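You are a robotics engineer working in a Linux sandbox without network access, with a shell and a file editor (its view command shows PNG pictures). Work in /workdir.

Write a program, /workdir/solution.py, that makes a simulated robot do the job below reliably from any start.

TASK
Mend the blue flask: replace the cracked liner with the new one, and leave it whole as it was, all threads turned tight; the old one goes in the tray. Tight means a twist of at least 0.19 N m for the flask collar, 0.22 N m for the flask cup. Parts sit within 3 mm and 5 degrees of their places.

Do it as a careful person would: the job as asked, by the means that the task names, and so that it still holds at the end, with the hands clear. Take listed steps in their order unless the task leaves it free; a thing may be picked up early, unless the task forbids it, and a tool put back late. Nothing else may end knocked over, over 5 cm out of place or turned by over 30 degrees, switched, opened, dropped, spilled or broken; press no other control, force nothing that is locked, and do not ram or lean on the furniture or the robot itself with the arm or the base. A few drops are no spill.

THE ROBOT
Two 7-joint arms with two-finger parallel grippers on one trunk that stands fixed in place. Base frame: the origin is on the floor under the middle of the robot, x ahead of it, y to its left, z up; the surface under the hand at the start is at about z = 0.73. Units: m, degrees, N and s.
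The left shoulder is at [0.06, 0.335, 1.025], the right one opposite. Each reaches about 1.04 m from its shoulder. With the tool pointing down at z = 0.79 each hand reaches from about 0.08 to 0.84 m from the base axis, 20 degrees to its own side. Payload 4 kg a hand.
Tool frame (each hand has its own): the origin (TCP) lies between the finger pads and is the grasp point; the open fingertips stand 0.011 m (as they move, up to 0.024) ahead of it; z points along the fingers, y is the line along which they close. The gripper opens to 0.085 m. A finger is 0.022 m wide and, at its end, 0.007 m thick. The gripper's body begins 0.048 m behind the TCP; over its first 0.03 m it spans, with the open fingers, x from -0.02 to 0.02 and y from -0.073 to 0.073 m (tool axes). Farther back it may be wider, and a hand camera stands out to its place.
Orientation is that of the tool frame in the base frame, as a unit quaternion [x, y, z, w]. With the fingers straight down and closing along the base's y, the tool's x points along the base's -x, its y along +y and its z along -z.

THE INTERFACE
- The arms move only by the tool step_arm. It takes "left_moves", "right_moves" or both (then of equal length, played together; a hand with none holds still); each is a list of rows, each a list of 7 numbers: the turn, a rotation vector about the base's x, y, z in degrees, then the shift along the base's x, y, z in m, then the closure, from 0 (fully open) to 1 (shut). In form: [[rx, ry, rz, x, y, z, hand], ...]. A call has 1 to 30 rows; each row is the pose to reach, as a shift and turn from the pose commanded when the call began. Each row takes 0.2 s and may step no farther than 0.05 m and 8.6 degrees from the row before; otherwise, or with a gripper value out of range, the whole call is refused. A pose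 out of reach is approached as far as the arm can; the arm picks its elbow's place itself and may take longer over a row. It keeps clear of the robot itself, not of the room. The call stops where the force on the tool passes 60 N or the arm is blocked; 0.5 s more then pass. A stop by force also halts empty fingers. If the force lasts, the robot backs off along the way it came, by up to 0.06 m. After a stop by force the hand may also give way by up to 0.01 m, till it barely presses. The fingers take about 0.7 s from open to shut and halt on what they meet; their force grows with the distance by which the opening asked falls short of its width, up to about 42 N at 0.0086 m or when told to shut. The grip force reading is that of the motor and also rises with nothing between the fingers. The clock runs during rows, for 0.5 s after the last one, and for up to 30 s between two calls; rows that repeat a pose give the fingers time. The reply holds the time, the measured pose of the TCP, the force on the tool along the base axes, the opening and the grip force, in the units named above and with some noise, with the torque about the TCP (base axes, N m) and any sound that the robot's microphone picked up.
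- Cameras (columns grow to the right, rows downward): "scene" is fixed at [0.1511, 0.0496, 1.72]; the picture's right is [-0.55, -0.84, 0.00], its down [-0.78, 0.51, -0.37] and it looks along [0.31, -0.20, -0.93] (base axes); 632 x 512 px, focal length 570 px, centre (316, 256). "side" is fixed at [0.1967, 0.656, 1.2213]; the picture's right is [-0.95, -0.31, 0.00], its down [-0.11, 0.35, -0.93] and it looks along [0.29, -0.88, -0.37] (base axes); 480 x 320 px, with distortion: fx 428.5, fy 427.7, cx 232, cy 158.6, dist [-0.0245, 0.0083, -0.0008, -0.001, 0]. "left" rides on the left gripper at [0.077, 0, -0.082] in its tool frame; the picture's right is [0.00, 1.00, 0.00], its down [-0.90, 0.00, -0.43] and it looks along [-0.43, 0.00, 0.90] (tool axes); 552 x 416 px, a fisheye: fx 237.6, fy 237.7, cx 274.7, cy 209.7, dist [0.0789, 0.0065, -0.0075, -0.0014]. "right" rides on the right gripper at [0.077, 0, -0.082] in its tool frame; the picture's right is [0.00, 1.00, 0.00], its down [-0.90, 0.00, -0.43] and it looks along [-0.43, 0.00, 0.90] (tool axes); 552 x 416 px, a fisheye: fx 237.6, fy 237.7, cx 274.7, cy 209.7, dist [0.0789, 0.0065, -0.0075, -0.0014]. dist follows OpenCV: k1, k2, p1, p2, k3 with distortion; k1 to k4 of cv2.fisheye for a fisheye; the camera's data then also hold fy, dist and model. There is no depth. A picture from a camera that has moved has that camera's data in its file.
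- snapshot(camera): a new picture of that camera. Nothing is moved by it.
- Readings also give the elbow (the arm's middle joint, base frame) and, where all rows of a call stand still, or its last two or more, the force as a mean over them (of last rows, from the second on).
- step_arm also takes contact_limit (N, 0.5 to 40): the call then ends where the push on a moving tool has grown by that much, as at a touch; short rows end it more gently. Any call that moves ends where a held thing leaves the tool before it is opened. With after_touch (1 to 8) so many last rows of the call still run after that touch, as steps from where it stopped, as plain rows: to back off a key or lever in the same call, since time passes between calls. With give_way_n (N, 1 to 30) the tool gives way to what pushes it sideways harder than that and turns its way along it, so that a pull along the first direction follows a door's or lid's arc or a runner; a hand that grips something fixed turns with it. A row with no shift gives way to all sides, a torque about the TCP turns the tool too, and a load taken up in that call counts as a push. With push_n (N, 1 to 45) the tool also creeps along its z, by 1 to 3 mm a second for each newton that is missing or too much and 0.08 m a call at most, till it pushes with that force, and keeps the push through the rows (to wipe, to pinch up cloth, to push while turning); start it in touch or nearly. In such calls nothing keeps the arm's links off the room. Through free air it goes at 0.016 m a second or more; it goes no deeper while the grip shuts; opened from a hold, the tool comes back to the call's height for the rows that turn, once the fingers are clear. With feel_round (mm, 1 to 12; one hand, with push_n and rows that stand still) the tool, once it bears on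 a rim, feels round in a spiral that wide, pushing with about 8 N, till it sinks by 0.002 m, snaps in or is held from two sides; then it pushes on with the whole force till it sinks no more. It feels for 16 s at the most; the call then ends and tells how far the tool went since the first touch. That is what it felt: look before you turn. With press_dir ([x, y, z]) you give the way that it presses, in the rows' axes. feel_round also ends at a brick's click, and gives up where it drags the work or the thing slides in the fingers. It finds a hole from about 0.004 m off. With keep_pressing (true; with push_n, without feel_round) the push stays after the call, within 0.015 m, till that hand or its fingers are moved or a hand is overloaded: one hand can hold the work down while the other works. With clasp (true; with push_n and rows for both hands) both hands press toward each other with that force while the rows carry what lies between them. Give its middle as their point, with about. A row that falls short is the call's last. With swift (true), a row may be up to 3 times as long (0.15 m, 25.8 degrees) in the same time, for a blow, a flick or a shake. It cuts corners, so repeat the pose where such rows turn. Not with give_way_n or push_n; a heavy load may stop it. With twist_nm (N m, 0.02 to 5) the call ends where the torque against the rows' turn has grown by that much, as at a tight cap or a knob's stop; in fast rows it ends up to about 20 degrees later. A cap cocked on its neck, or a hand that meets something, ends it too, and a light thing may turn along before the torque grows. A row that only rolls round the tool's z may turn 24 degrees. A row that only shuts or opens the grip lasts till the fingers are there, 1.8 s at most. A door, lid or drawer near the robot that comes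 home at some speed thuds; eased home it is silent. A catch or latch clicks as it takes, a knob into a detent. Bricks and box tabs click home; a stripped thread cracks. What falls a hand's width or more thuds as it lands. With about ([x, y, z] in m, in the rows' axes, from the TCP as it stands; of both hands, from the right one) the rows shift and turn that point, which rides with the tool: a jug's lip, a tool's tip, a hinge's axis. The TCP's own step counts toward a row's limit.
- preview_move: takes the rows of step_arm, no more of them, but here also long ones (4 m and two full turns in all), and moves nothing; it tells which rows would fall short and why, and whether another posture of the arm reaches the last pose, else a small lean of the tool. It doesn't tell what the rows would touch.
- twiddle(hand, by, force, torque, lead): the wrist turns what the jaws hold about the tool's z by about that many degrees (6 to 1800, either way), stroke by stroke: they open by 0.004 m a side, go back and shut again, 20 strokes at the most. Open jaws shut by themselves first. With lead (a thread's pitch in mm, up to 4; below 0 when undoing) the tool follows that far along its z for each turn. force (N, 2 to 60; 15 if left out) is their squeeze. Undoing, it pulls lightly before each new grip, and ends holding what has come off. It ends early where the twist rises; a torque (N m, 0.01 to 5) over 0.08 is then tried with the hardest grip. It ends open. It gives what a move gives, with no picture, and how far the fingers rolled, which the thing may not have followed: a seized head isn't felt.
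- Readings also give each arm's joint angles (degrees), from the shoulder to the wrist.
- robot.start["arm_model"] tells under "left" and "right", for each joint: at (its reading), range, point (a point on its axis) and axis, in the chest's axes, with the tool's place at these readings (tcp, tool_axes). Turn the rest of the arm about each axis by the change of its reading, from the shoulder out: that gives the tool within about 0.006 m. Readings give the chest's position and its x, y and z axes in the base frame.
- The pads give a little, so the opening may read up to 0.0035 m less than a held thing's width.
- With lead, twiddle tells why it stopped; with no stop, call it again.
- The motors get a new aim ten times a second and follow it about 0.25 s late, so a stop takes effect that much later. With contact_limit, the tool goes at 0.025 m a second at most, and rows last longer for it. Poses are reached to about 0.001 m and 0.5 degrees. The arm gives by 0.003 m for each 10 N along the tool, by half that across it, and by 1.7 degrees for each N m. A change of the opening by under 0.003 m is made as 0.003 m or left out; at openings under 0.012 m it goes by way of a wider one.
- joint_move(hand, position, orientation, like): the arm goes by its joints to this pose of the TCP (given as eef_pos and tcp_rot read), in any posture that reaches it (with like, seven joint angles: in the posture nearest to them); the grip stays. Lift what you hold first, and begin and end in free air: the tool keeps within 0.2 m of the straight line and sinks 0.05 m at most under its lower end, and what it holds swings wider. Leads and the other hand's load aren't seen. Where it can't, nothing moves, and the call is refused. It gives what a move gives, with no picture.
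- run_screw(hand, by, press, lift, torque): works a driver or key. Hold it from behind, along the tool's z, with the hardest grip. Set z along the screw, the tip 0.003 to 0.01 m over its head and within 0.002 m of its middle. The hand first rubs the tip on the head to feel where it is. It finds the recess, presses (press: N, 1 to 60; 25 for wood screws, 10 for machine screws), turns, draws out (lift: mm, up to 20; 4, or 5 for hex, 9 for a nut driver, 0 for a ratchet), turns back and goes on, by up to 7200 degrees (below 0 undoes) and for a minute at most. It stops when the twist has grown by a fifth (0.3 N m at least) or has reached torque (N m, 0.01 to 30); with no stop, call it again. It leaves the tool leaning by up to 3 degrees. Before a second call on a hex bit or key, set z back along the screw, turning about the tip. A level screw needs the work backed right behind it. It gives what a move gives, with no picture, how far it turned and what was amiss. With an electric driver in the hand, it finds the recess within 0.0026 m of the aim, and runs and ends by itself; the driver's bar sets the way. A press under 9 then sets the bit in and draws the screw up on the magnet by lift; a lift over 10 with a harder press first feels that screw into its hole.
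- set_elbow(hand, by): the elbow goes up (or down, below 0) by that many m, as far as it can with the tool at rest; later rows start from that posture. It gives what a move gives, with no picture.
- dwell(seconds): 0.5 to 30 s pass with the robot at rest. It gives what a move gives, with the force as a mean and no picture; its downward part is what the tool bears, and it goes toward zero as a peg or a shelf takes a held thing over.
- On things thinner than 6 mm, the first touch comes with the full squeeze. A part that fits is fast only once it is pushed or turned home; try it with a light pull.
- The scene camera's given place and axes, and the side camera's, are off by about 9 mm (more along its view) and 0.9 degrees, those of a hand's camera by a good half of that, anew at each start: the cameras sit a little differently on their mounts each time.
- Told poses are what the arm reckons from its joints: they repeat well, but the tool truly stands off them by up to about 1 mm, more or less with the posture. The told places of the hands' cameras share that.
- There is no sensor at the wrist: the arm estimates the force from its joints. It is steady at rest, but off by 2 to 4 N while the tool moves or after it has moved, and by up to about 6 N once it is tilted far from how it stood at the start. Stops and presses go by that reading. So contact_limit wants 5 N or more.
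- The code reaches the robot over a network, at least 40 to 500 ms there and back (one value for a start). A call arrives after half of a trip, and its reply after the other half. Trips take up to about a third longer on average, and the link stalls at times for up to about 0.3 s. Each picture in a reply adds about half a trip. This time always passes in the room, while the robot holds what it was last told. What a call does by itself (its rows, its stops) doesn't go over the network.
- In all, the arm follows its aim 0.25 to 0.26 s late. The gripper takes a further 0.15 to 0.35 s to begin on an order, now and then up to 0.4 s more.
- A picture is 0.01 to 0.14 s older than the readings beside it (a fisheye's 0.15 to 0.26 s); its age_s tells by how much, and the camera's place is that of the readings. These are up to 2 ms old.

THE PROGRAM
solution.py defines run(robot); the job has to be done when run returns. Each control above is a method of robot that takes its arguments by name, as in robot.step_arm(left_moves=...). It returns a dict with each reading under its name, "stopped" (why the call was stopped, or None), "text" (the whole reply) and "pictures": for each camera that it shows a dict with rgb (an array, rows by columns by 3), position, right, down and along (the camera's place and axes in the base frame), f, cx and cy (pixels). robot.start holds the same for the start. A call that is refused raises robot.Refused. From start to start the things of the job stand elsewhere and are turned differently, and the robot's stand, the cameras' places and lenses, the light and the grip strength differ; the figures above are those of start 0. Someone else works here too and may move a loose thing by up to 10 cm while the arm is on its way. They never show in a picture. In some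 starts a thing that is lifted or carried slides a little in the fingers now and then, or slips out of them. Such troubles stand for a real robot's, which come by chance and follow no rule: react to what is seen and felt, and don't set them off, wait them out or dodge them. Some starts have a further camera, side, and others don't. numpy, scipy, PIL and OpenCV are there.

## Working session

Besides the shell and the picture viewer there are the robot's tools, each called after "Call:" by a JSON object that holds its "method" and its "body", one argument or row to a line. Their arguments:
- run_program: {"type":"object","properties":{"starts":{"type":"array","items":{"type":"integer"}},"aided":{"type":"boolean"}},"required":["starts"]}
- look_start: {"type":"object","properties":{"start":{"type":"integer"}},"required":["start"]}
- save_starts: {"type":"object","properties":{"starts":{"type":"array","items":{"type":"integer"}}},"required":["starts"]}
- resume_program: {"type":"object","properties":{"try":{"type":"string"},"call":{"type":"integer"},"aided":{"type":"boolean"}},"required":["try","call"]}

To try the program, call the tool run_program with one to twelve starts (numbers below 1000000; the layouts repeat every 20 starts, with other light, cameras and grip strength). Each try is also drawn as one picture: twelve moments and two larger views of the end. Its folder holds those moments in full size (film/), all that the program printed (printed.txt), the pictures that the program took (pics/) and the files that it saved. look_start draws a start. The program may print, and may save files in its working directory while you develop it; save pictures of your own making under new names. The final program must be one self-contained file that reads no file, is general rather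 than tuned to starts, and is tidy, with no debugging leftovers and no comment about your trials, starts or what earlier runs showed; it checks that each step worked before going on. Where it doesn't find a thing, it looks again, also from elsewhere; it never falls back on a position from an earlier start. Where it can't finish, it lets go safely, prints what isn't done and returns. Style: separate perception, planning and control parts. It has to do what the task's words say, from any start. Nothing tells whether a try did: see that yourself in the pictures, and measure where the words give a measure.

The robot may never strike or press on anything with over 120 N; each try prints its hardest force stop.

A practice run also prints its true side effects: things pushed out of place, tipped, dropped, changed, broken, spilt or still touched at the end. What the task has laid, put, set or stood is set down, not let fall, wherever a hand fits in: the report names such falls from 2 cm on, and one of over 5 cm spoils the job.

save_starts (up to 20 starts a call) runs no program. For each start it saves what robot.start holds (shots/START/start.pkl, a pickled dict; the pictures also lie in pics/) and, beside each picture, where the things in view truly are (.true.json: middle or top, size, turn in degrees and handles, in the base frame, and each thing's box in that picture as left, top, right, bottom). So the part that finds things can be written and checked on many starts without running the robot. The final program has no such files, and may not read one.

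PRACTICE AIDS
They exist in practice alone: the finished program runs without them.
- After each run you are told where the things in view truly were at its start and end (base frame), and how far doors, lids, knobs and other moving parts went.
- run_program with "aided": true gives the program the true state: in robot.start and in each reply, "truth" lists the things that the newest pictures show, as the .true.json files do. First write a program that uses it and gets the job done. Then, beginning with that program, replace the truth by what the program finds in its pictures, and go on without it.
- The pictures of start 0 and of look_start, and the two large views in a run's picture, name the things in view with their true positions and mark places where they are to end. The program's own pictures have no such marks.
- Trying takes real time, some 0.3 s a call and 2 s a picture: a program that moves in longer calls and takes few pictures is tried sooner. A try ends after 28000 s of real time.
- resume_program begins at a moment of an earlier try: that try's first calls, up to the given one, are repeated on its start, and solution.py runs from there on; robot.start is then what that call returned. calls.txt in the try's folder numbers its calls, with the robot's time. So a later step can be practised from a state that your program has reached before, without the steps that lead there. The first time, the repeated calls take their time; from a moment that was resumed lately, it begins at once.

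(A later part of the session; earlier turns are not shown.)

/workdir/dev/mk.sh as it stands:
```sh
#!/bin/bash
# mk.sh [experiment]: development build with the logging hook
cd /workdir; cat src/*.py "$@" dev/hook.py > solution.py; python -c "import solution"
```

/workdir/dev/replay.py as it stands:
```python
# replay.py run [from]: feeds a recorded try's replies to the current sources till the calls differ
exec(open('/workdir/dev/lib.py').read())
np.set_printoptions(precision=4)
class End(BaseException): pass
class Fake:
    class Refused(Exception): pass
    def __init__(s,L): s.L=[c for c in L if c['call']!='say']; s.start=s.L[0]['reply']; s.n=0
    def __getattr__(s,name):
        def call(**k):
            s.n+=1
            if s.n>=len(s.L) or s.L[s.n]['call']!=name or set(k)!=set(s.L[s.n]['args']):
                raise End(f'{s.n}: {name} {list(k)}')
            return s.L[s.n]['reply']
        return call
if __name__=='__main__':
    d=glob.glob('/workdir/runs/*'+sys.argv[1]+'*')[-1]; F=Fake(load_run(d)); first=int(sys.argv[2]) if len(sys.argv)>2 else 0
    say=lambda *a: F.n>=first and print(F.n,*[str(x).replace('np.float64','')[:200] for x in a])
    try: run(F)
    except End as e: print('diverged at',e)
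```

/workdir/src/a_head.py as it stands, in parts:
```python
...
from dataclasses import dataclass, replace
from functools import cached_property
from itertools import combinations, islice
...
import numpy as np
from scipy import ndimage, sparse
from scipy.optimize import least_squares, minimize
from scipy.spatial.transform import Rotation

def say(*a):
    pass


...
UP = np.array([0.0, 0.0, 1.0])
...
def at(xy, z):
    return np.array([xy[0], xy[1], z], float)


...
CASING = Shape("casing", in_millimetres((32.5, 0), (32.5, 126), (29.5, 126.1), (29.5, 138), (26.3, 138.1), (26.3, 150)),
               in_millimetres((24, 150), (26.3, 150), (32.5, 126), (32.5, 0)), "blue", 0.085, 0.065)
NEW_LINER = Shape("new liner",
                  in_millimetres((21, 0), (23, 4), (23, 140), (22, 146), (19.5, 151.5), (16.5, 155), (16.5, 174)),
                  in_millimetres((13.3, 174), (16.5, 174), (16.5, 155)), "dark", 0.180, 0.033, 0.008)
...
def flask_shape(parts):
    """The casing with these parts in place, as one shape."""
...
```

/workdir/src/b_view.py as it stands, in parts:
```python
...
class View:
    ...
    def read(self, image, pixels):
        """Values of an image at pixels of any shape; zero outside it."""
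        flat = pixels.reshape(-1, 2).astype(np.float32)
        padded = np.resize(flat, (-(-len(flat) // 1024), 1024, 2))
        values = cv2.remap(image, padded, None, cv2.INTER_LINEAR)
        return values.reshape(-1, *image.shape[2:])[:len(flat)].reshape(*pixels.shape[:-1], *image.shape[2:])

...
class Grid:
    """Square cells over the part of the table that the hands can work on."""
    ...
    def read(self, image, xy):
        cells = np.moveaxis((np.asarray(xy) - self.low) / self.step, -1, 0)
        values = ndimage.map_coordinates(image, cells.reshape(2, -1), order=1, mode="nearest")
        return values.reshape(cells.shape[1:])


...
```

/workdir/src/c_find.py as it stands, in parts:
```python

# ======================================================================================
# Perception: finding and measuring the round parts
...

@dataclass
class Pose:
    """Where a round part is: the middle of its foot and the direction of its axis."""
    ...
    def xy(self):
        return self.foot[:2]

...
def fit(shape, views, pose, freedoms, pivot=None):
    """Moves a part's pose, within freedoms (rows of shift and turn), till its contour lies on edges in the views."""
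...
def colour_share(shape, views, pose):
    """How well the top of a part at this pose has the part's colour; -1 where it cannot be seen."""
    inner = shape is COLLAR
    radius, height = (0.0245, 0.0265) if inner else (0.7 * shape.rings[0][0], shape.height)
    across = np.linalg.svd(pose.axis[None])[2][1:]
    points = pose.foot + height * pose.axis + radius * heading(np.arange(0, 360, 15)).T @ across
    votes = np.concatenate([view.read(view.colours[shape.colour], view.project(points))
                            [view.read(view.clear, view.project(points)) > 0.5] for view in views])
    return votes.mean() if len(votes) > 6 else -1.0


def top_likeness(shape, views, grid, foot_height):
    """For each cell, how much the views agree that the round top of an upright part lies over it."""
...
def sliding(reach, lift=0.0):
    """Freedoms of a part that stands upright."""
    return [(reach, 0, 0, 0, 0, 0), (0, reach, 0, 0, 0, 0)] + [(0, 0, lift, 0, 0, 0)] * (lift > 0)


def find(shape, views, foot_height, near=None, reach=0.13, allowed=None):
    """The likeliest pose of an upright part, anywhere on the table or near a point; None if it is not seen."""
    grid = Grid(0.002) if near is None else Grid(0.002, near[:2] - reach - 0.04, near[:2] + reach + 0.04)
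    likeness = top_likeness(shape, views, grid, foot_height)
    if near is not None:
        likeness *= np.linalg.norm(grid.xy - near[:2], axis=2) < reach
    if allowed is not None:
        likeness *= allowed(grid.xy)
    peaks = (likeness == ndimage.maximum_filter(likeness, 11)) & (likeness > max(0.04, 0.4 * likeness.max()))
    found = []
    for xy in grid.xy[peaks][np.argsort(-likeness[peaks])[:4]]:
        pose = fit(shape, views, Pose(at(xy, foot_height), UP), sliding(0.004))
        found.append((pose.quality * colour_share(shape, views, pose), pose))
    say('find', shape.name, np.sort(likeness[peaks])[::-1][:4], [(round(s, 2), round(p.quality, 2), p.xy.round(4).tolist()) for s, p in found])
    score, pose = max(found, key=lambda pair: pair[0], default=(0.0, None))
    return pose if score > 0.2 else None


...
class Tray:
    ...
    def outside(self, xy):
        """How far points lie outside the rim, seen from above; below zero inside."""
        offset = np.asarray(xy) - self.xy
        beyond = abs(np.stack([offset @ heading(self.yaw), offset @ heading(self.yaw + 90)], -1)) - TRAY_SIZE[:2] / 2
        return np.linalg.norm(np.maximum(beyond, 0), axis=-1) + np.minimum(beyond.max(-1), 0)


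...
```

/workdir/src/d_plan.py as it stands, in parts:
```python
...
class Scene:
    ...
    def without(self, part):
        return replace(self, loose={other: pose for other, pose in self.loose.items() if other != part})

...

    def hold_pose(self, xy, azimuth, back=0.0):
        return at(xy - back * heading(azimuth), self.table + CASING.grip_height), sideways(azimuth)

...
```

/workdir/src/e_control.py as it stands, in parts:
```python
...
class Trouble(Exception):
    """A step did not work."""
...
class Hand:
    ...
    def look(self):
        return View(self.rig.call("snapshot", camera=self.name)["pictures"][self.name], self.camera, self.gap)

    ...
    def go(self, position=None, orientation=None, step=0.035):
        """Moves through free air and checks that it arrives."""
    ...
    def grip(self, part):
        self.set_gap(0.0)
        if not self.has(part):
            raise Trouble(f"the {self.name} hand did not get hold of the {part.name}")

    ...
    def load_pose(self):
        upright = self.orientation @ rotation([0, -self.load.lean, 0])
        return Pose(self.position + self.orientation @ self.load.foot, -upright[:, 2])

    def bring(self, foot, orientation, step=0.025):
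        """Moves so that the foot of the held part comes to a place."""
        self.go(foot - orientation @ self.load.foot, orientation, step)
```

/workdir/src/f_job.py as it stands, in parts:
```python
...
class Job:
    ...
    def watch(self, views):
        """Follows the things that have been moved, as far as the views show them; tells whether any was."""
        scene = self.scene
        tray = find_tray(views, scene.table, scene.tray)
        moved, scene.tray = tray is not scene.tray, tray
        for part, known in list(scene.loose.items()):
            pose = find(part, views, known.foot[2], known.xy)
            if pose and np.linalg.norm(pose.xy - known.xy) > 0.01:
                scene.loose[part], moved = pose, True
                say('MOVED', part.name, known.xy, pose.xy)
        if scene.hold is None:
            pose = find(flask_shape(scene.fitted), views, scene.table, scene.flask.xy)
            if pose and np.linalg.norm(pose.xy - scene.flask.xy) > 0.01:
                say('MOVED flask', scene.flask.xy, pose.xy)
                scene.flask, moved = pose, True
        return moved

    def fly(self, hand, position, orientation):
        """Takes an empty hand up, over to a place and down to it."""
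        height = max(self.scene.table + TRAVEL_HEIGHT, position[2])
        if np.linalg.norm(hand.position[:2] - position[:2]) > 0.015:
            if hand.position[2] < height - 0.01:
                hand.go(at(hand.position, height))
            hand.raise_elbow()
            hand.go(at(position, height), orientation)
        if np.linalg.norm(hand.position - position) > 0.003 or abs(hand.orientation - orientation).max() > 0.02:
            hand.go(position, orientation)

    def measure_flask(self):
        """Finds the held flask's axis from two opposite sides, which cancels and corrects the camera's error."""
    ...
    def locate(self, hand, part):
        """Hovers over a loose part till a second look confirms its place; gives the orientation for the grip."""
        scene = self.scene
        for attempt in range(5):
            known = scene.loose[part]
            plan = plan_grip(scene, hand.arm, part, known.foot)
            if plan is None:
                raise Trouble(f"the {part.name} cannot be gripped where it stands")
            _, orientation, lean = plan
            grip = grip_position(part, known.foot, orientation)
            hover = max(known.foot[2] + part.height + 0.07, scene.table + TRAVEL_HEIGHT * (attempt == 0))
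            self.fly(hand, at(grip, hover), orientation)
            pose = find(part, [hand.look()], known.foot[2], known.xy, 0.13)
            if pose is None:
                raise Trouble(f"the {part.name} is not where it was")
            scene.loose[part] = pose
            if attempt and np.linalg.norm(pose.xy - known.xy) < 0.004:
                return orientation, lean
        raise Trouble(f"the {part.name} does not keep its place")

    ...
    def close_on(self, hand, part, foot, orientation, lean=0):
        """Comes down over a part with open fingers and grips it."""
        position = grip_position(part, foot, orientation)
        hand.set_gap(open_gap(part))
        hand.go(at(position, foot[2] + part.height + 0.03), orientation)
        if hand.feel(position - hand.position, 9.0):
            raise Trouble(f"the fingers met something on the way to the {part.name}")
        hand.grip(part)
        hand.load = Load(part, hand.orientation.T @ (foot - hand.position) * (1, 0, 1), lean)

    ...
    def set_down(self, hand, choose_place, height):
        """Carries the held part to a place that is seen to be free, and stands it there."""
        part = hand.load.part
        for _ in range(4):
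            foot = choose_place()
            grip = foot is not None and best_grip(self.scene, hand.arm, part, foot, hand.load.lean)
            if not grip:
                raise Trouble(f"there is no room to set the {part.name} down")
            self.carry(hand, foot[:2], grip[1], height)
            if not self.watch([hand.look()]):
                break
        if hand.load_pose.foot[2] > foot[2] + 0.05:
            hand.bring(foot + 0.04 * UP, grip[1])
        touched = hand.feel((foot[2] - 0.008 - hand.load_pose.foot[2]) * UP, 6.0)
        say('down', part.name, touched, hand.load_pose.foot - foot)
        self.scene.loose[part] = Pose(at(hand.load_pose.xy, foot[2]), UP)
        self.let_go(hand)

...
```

```bash
cd /workdir; python dev/show.py 017_start122 18 999 t | grep -v " tray 0" | cut -c1-190; python dev/show.py 017_start122 100 999 c| cut -c1-150
```

```text
18 32s calib 2540 0.30327808886738594 [0.7315 0.6234 0.9331 0.6472 0.4726 0.5098]
18 32s find flask [0.5915] [((0.46), (0.46), [0.5135, 0.0955])]
18 32s find new liner [0.6551 0.2891] [((0.32), (0.34), [0.4643, 0.1948]), ((0.11), (0.13), [0.7442, -0.0262])]
18 32s cal 0.7309097260191503 [-0.0614  0.252  -0.0778  0.0056 -0.0008  0.0001] [0.1024 0.5156] [-0.2982  0.2018  0.2095  0.002  -0.0003  0.0003] [0.0577 0.4623]
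18 32s plan 0.012 14 0.8794074042439821
18 32s hold Hold(azimuth=-75, spot=array([0.48, 0.06]), lift=0.015) Arm(side=1) [0.36 0.14]
20 43s find new liner [0.7601] [((0.47), (0.48), [0.463, 0.195])]
22 45s find new liner [0.7413] [((0.44), (0.45), [0.4635, 0.1945])]
27 |    T | new liner (0.463, 0.195, 0.832) t1 y-163
28 |    T | new liner (0.36, 0.14, 0.832) t0 y-177
29 57s find flask [0.041] [((0.05), (0.13), [0.4595, 0.079])]
30 |    T | new liner (0.361, 0.141, 0.817) t1 y-176
30 60s down new liner True [ 0.0013 -0.0001 -0.    ]
38 80s find new liner [0.594] [((0.36), (0.38), [0.3601, 0.1391])]
38 80s find flask [0.6921] [((0.51), (0.51), [0.514, 0.0948])]
40 84s side [0.5144 0.0946 0.7309] 0.47
42 87s side [0.5141 0.0943 0.7309] 0.44
45 |    T | casing (0.513, 0.097, 0.82) t0 y-117 | cup (0.513, 0.097, 0.911) t0 y-117
46 |    T | casing (0.479, 0.061, 0.819) t0 y-117 | cup (0.479, 0.061, 0.91) t0 y-117
48 |    T | casing (0.479, 0.061, 0.805) t0 y-117 | cup (0.479, 0.061, 0.896) t0 y-117
48 101s shift True [ 0.     -0.0007  0.    ]
57 119s flask ['cracked liner', 'collar', 'stopper', 'cup'] [0.4796 0.0611] [0.4778 0.0611] 0.49 0.43
57 119s find new liner [0.4558 0.2076 0.1955] [((0.29), (0.38), [0.3596, 0.1419]), ((0.14), (0.16), [0.356, 0.2025]), ((0.13), (0.13), [0.3563, 0.1699])]
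61 |    T | cup (0.479, 0.061, 0.898) t0 y93
66 |    T | cup (0.479, 0.061, 0.901) t0 y-58
71 |    T | cup (0.479, 0.061, 0.903) t0 y153
72 |    T | cup (0.479, 0.06, 0.915) t0 y152
73 |    T | cup (0.479, 0.061, 0.993) t0 y152
74 |    T | cup (0.38, -0.04, 0.992) t0 y17
75 |    T | stopper (0.48, 0.062, 0.913) t0 y-116 | collar (0.479, 0.061, 0.887) t0 y-117 | cracked liner (0.48, 0.061, 0.825) t0 y-116
75 176s find new liner [0.8151] [((0.35), (0.35), [0.3601, 0.1406])]
76 |    T | cup (0.38, -0.04, 0.809) t1 y16
77 |    T | cup (0.38, -0.039, 0.77) t0 y16
77 183s down cup True [-0.0001  0.0007  0.0006]
86 203s flask ['cracked liner', 'collar', 'stopper'] [0.4791 0.0619] [0.4791 0.0611] 0.44 0.42
86 203s find new liner [0.469  0.2107 0.1942] [((0.29), (0.38), [0.3598, 0.1416]), ((0.12), (0.14), [0.3546, 0.2031]), ((0.1), (0.13), [0.3568, 0.1701])]
86 203s find cup [0.7817] [((0.56), (0.56), [0.3792, -0.0385])]
91 |    T | stopper (0.48, 0.062, 0.932) t0 y-116
92 |    T | stopper (0.48, 0.061, 0.953) t0 y-116
94 |    T | stopper (0.54, -0.06, 0.952) t0 y-40
95 220s find new liner [0.5662 0.5127 0.2919 0.2548] [((0.38), (0.39), [0.4723, 0.0661]), ((0.25), (0.27), [0.3596, 0.1425]), ((0.14), (0.14), [0.4053, 0.1486]), ((0.09), (0.16), [0.4095, 0.
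95 220s MOVED new liner [0.3613 0.1399] [0.4723 0.0661]
95 220s find cup [0.3138] [((0.51), (0.51), [0.3794, -0.038])]
97 |    T | stopper (0.34, 0.08, 0.952) t1 y76
98 227s find new liner [0.2886 0.2769 0.2699 0.2404] [((0.33), (0.43), [0.3596, 0.1409]), ((0.12), (0.13), [0.3921, 0.1581]), ((0.1), (0.1), [0.3998, 0.0404]), ((0.12), (0.12), [0.4411, 0.14
98 227s MOVED new liner [0.4723 0.0661] [0.3596 0.1409]
98 227s find cup [0.2488 0.2462] [((0.14), (0.16), [0.3564, -0.0013]), ((0.44), (0.44), [0.3782, -0.0398])]
100 |    T | stopper (0.54, -0.06, 0.953) t0 y-40
101 234s find new liner [0.5345 0.3773 0.2714 0.2502] [((0.26), (0.27), [0.3591, 0.1424]), ((0.38), (0.39), [0.4719, 0.0662]), ((0.13), (0.14), [0.4054, 0.1482]), ((0.09), (0.12), [0.2581, 0
101 234s MOVED new liner [0.3596 0.1409] [0.4719 0.0662]
101 234s find cup [0.346] [((0.5), (0.5), [0.3794, -0.038])]
103 |    T | stopper (0.34, 0.08, 0.952) t0 y76
104 240s find new liner [0.3919 0.2822 0.263  0.2612] [((0.34), (0.43), [0.3597, 0.1409]), ((0.13), (0.13), [0.3924, 0.1584]), ((0.12), (0.12), [0.4421, 0.1487]), ((0.1), (0.1), [0.3999, 0.0
104 240s MOVED new liner [0.4719 0.0662] [0.3597 0.1409]
104 240s find cup [0.2593 0.2272] [((0.18), (0.19), [0.3607, -0.0095]), ((0.43), (0.43), [0.3782, -0.0395])]
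105 |    T | new liner (0.362, 0.153, 0.819) t8 y-175 | stopper (0.35, 0.096, 0.858) t9 y76
100 234s bring/go/move r [0.5404, -0.06, 0.9727] F [0.7, -0.2, 0.2] gap 0.0381  
101 234s tray 0.42 0.6 Tray(xy=array([ 0.47 , -0.236]), yaw=np.int64(54))
101 234s find new liner [0.5345 0.3773 0.2714 0.2502] [((0.26), (0.27), [0.3591, 0.1424]), ((0.38), (0.39), [0.4719, 0.0662]), ((0.13), (0.14), [0.405
101 234s MOVED new liner [0.3596 0.1409] [0.4719 0.0662]
101 234s find cup [0.346] [((0.5), (0.5), [0.3794, -0.038])]
102 236s bring/go/move r [0.5404, -0.06, 0.9726] F [0.8, 0.0, 0.3] gap 0.0381  
103 240s bring/go/move r [0.3398, 0.0801, 0.972] F [1.4, -0.4, 0.5] gap 0.0381  
104 240s tray 0.68 0.74 Tray(xy=array([ 0.3633, -0.1773]), yaw=np.int64(90))
104 240s find new liner [0.3919 0.2822 0.263  0.2612] [((0.34), (0.43), [0.3597, 0.1409]), ((0.13), (0.13), [0.3924, 0.1584]), ((0.12), (0.12), [0.442
104 240s MOVED new liner [0.4719 0.0662] [0.3597 0.1409]
104 240s find cup [0.2593 0.2272] [((0.18), (0.19), [0.3607, -0.0095]), ((0.43), (0.43), [0.3782, -0.0395])]
105 244s bring/go/move r [0.3481, 0.0928, 0.8783] F [0.4, 0.1, 0.9] gap 0.0381 stopped in row 7 (right hand): the force on the tool passed its limit  
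```

```bash
cd /workdir; python dev/show.py 017_start124 18 999 t | grep -vE " tray 0|find (cup|stop|coll|crack|flask)" | cut -c1-170 | grep -E "new liner|MOVED|hold|shift|trim|side"
```

```text
18 26s find new liner [0.633  0.2653] [((0.29), (0.3), [0.6975, 0.2735]), ((0.14), (0.17), [0.8492, -0.2075])]
18 26s hold Hold(azimuth=-75, spot=array([0.42, 0.12]), lift=0.015) Arm(side=1) [ 0.36 -0.08]
20 38s find new liner [0.5733 0.2647] [((0.42), (0.49), [0.6958, 0.272]), ((0.11), (0.13), [0.681, 0.2143])]
22 39s find new liner [0.5955 0.2974] [((0.4), (0.43), [0.6958, 0.2725]), ((0.12), (0.14), [0.684, 0.2153])]
27 |    T | new liner (0.696, 0.273, 0.833) t0 y-92
28 |    T | new liner (0.328, 0.176, 0.831) t0 y-117
29 |    T | new liner (0.361, -0.082, 0.832) t0 y-141
31 |    T | new liner (0.361, -0.081, 0.817) t0 y-140
31 56s down new liner True [ 0.0015 -0.0005 -0.0001]
39 76s find new liner [0.4945 0.2105] [((0.31), (0.36), [0.3598, -0.0795]), ((0.1), (0.11), [0.2923, -0.0669])]
41 79s side [0.6033 0.1657 0.7299] 0.57
43 81s side [0.6029 0.1666 0.7299] 0.5
49 94s shift True [ 0.0008 -0.0004  0.0001]
58 110s find new liner [0.7683] [((0.4), (0.4), [0.3595, -0.0832])]
77 162s find new liner [0.4997 0.319  0.2898 0.2739] [((0.33), (0.5), [0.36, -0.0792]), ((0.14), (0.14), [0.4463, -0.0332]), ((0.11), (0.12), [0.3733, -0.1683]), ((0.14),
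88 185s find new liner [0.7506] [((0.38), (0.38), [0.3598, -0.0825])]
97 200s find new liner [0.4319 0.248  0.2287 0.1869] [((0.32), (0.38), [0.3575, -0.0797]), ((0.13), (0.13), [0.406, -0.1201]), ((0.13), (0.13), [0.4145, -0.056]), ((0.08)
107 220s find new liner [0.7534] [((0.4), (0.41), [0.3598, -0.0827])]
132 286s find new liner [0.2559 0.1982 0.1898 0.1757] [((0.09), (0.09), [0.4613, -0.078]), ((0.1), (0.1), [0.449, -0.0875]), ((0.05), (0.11), [0.4883, -0.1022]), ((0.09),
143 309s find new liner [0.7589] [((0.39), (0.4), [0.3598, -0.083])]
151 323s find new liner [0.2319 0.2315 0.2099 0.1937] [((0.1), (0.1), [0.3793, 0.0125]), ((0.08), (0.08), [0.3785, -0.0095]), ((0.12), (0.16), [0.487, -0.086]), ((0.09), 
161 342s find new liner [0.7648 0.5282] [((0.39), (0.39), [0.3598, -0.0825]), ((0.34), (0.34), [0.4763, -0.0437])]
162 342s left trim [ 0.0017 -0.0015 -0.001 ] 0.53
166 349s find new liner [0.7591 0.4856] [((0.51), (0.51), [0.478, -0.0402]), ((0.26), (0.4), [0.36, -0.0805])]
```

```bash
cd /workdir; python - <<'EOF'
p='src/c_find.py'; s=open(p).read()
a=s.index("def find(shape"); b=s.index("# ======",a)
s=s[:a]+'''def judge(shape, views, foot):
    """The pose of an upright part close to a place; its quality tells how well the views bear it out."""
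    pose = fit(shape, views, Pose(foot, UP), sliding(0.005))
    return replace(pose, quality=pose.quality * colour_share(shape, views, pose))


def find(shape, views, foot_height, near=None, reach=0.13, allowed=None):
    """The likeliest pose of an upright part, anywhere on the table or near a point; None if it is not seen."""
    grid = Grid(0.002) if near is None else Grid(0.002, near[:2] - reach - 0.04, near[:2] + reach + 0.04)
    likeness = top_likeness(shape, views, grid, foot_height)
    if near is not None:
        likeness *= np.linalg.norm(grid.xy - near[:2], axis=2) < reach
    if allowed is not None:
        likeness *= allowed(grid.xy)
    peaks = (likeness == ndimage.maximum_filter(likeness, 11)) & (likeness > max(0.04, 0.4 * likeness.max()))
    found = [judge(shape, views, at(xy, foot_height)) for xy in grid.xy[peaks][np.argsort(-likeness[peaks])[:4]]]
    say('find', shape.name, [(round(p.quality, 2), p.xy.round(4).tolist()) for p in found[:3]])
    return max((pose for pose in found if pose.quality > SEEN), key=lambda pose: pose.quality, default=None)


def track(shape, views, known, allowed):
    """A part's pose near its known one; None if the views do not show it."""
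    pose = judge(shape, views, known.foot)
    if pose.quality > SURE:
        return pose
    other = find(shape, views, known.foot[2], known.xy, allowed=allowed)
    if other and other.quality > max(SURE, 1.5 * pose.quality):
        return other
    return pose if pose.quality > SEEN else None


'''+s[b:]
s=s.replace('''@dataclass
class Pose:''','''SEEN, SURE = 0.2, 0.3       # qualities of a match


@dataclass
class Pose:''')
s=s.replace("-1 where it cannot be seen","0 where it cannot be seen").replace("if len(votes) > 6 else -1.0","if len(votes) > 6 else 0.0")
open(p,'w').write(s)

p='src/d_plan.py'; s=open(p).read()
s=s.replace('''    def hold_pose(self''','''    def vacant(self, part, xy):
        """Whether a loose part could stand at these points, which nothing else is known to take up."""
        others = [(CASING, self.flask), *self.without(part).loose.items()]
        free = np.all([np.linalg.norm(xy - pose.xy, axis=-1) > part.radius + other.radius - 0.008
                       for other, pose in others], axis=0)
        return free & (self.tray.outside(xy) > 0) if part is NEW_LINER else free

    def hold_pose(self''')
open(p,'w').write(s)

p='src/a_head.py'; s=open(p).read()
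s=s.replace("import cached_property","import cached_property, partial").replace("from scipy import ndimage, sparse\nfrom scipy.optimize import least_squares, minimize\n","from scipy import ndimage\n")
open(p,'w').write(s)

p='src/f_job.py'; s=open(p).read()
s=s.replace("pose = find(part, views, known.foot[2], known.xy)\n","pose = track(part, views, known, partial(scene.vacant, part))\n")
s=s.replace("pose = find(flask_shape(scene.fitted), views, scene.table, scene.flask.xy)","pose = track(flask_shape(scene.fitted), views, scene.flask, None)")
s=s.replace("pose = find(part, [hand.look()], known.foot[2], known.xy, 0.13)","pose = track(part, [hand.look()], known, partial(scene.vacant, part))")
s=s.replace('''                break
        if hand.load_pose.foot[2] > foot[2] + 0.05:
            hand.bring(foot + 0.04 * UP, grip[1])''','''                break
        else:
            raise Trouble("things do not keep their places")
        if hand.load_pose.foot[2] > foot[2] + 0.05:
            hand.bring(foot + 0.04 * UP, grip[1], 0.02)''')
s=s.replace("hand.go(position, orientation)\n\n    def measure","hand.go(position, orientation, 0.02)\n\n    def measure")
s=s.replace("hand.go(at(position, foot[2] + part.height + 0.03), orientation)","hand.go(at(position, foot[2] + part.height + 0.03), orientation, 0.02)")
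open(p,'w').write(s)
EOF
python dev/replay.py 017_start122 70 | cut -c1-150 | tail; python dev/replay.py 017_start124 160 | cut -c1-150| tail;  dev/mk.sh
```

```text
75 tray 0.92 1.15 Tray(xy=array([ 0.416, -0.192]), yaw=np.int64(0))
77 down cup True [-0.0001  0.0007  0.0006]
86 flask ['cracked liner', 'collar', 'stopper'] [0.4791 0.0619] [0.4791 0.0611] 0.44 0.42
86 tray 0.94 1.17 Tray(xy=array([ 0.414, -0.192]), yaw=np.int64(0))
86 find new liner [((0.29), [0.3597, 0.1418]), ((0.12), [0.3545, 0.2032]), ((0.13), [0.3543, 0.1727])]
95 tray 0.43 0.6 Tray(xy=array([ 0.47 , -0.236]), yaw=np.int64(54))
95 find new liner [((0.25), [0.3596, 0.1424]), ((0.14), [0.4051, 0.1487]), ((0.09), [0.4101, 0.0846])]
Not done: the right hand fell short of a pose
161 flask [] [0.4204 0.1189] [0.4208 0.1185] 0.43 0.48
161 tray 0.72 0.9 Tray(xy=array([ 0.4787, -0.0433]), yaw=np.int64(102))
161 find cup [((0.11), [0.4151, -0.1565]), ((0.13), [0.4058, -0.1921]), ((0.06), [0.3559, -0.2333])]
161 find stopper []
162 left trim [ 0.0017 -0.0015 -0.001 ] 0.53
166 find new liner [((0.26), [0.36, -0.0806]), ((0.11), [0.3429, -0.0266]), ((0.13), [0.3451, -0.0512])]
diverged at 167: step_arm ['right_moves']
```

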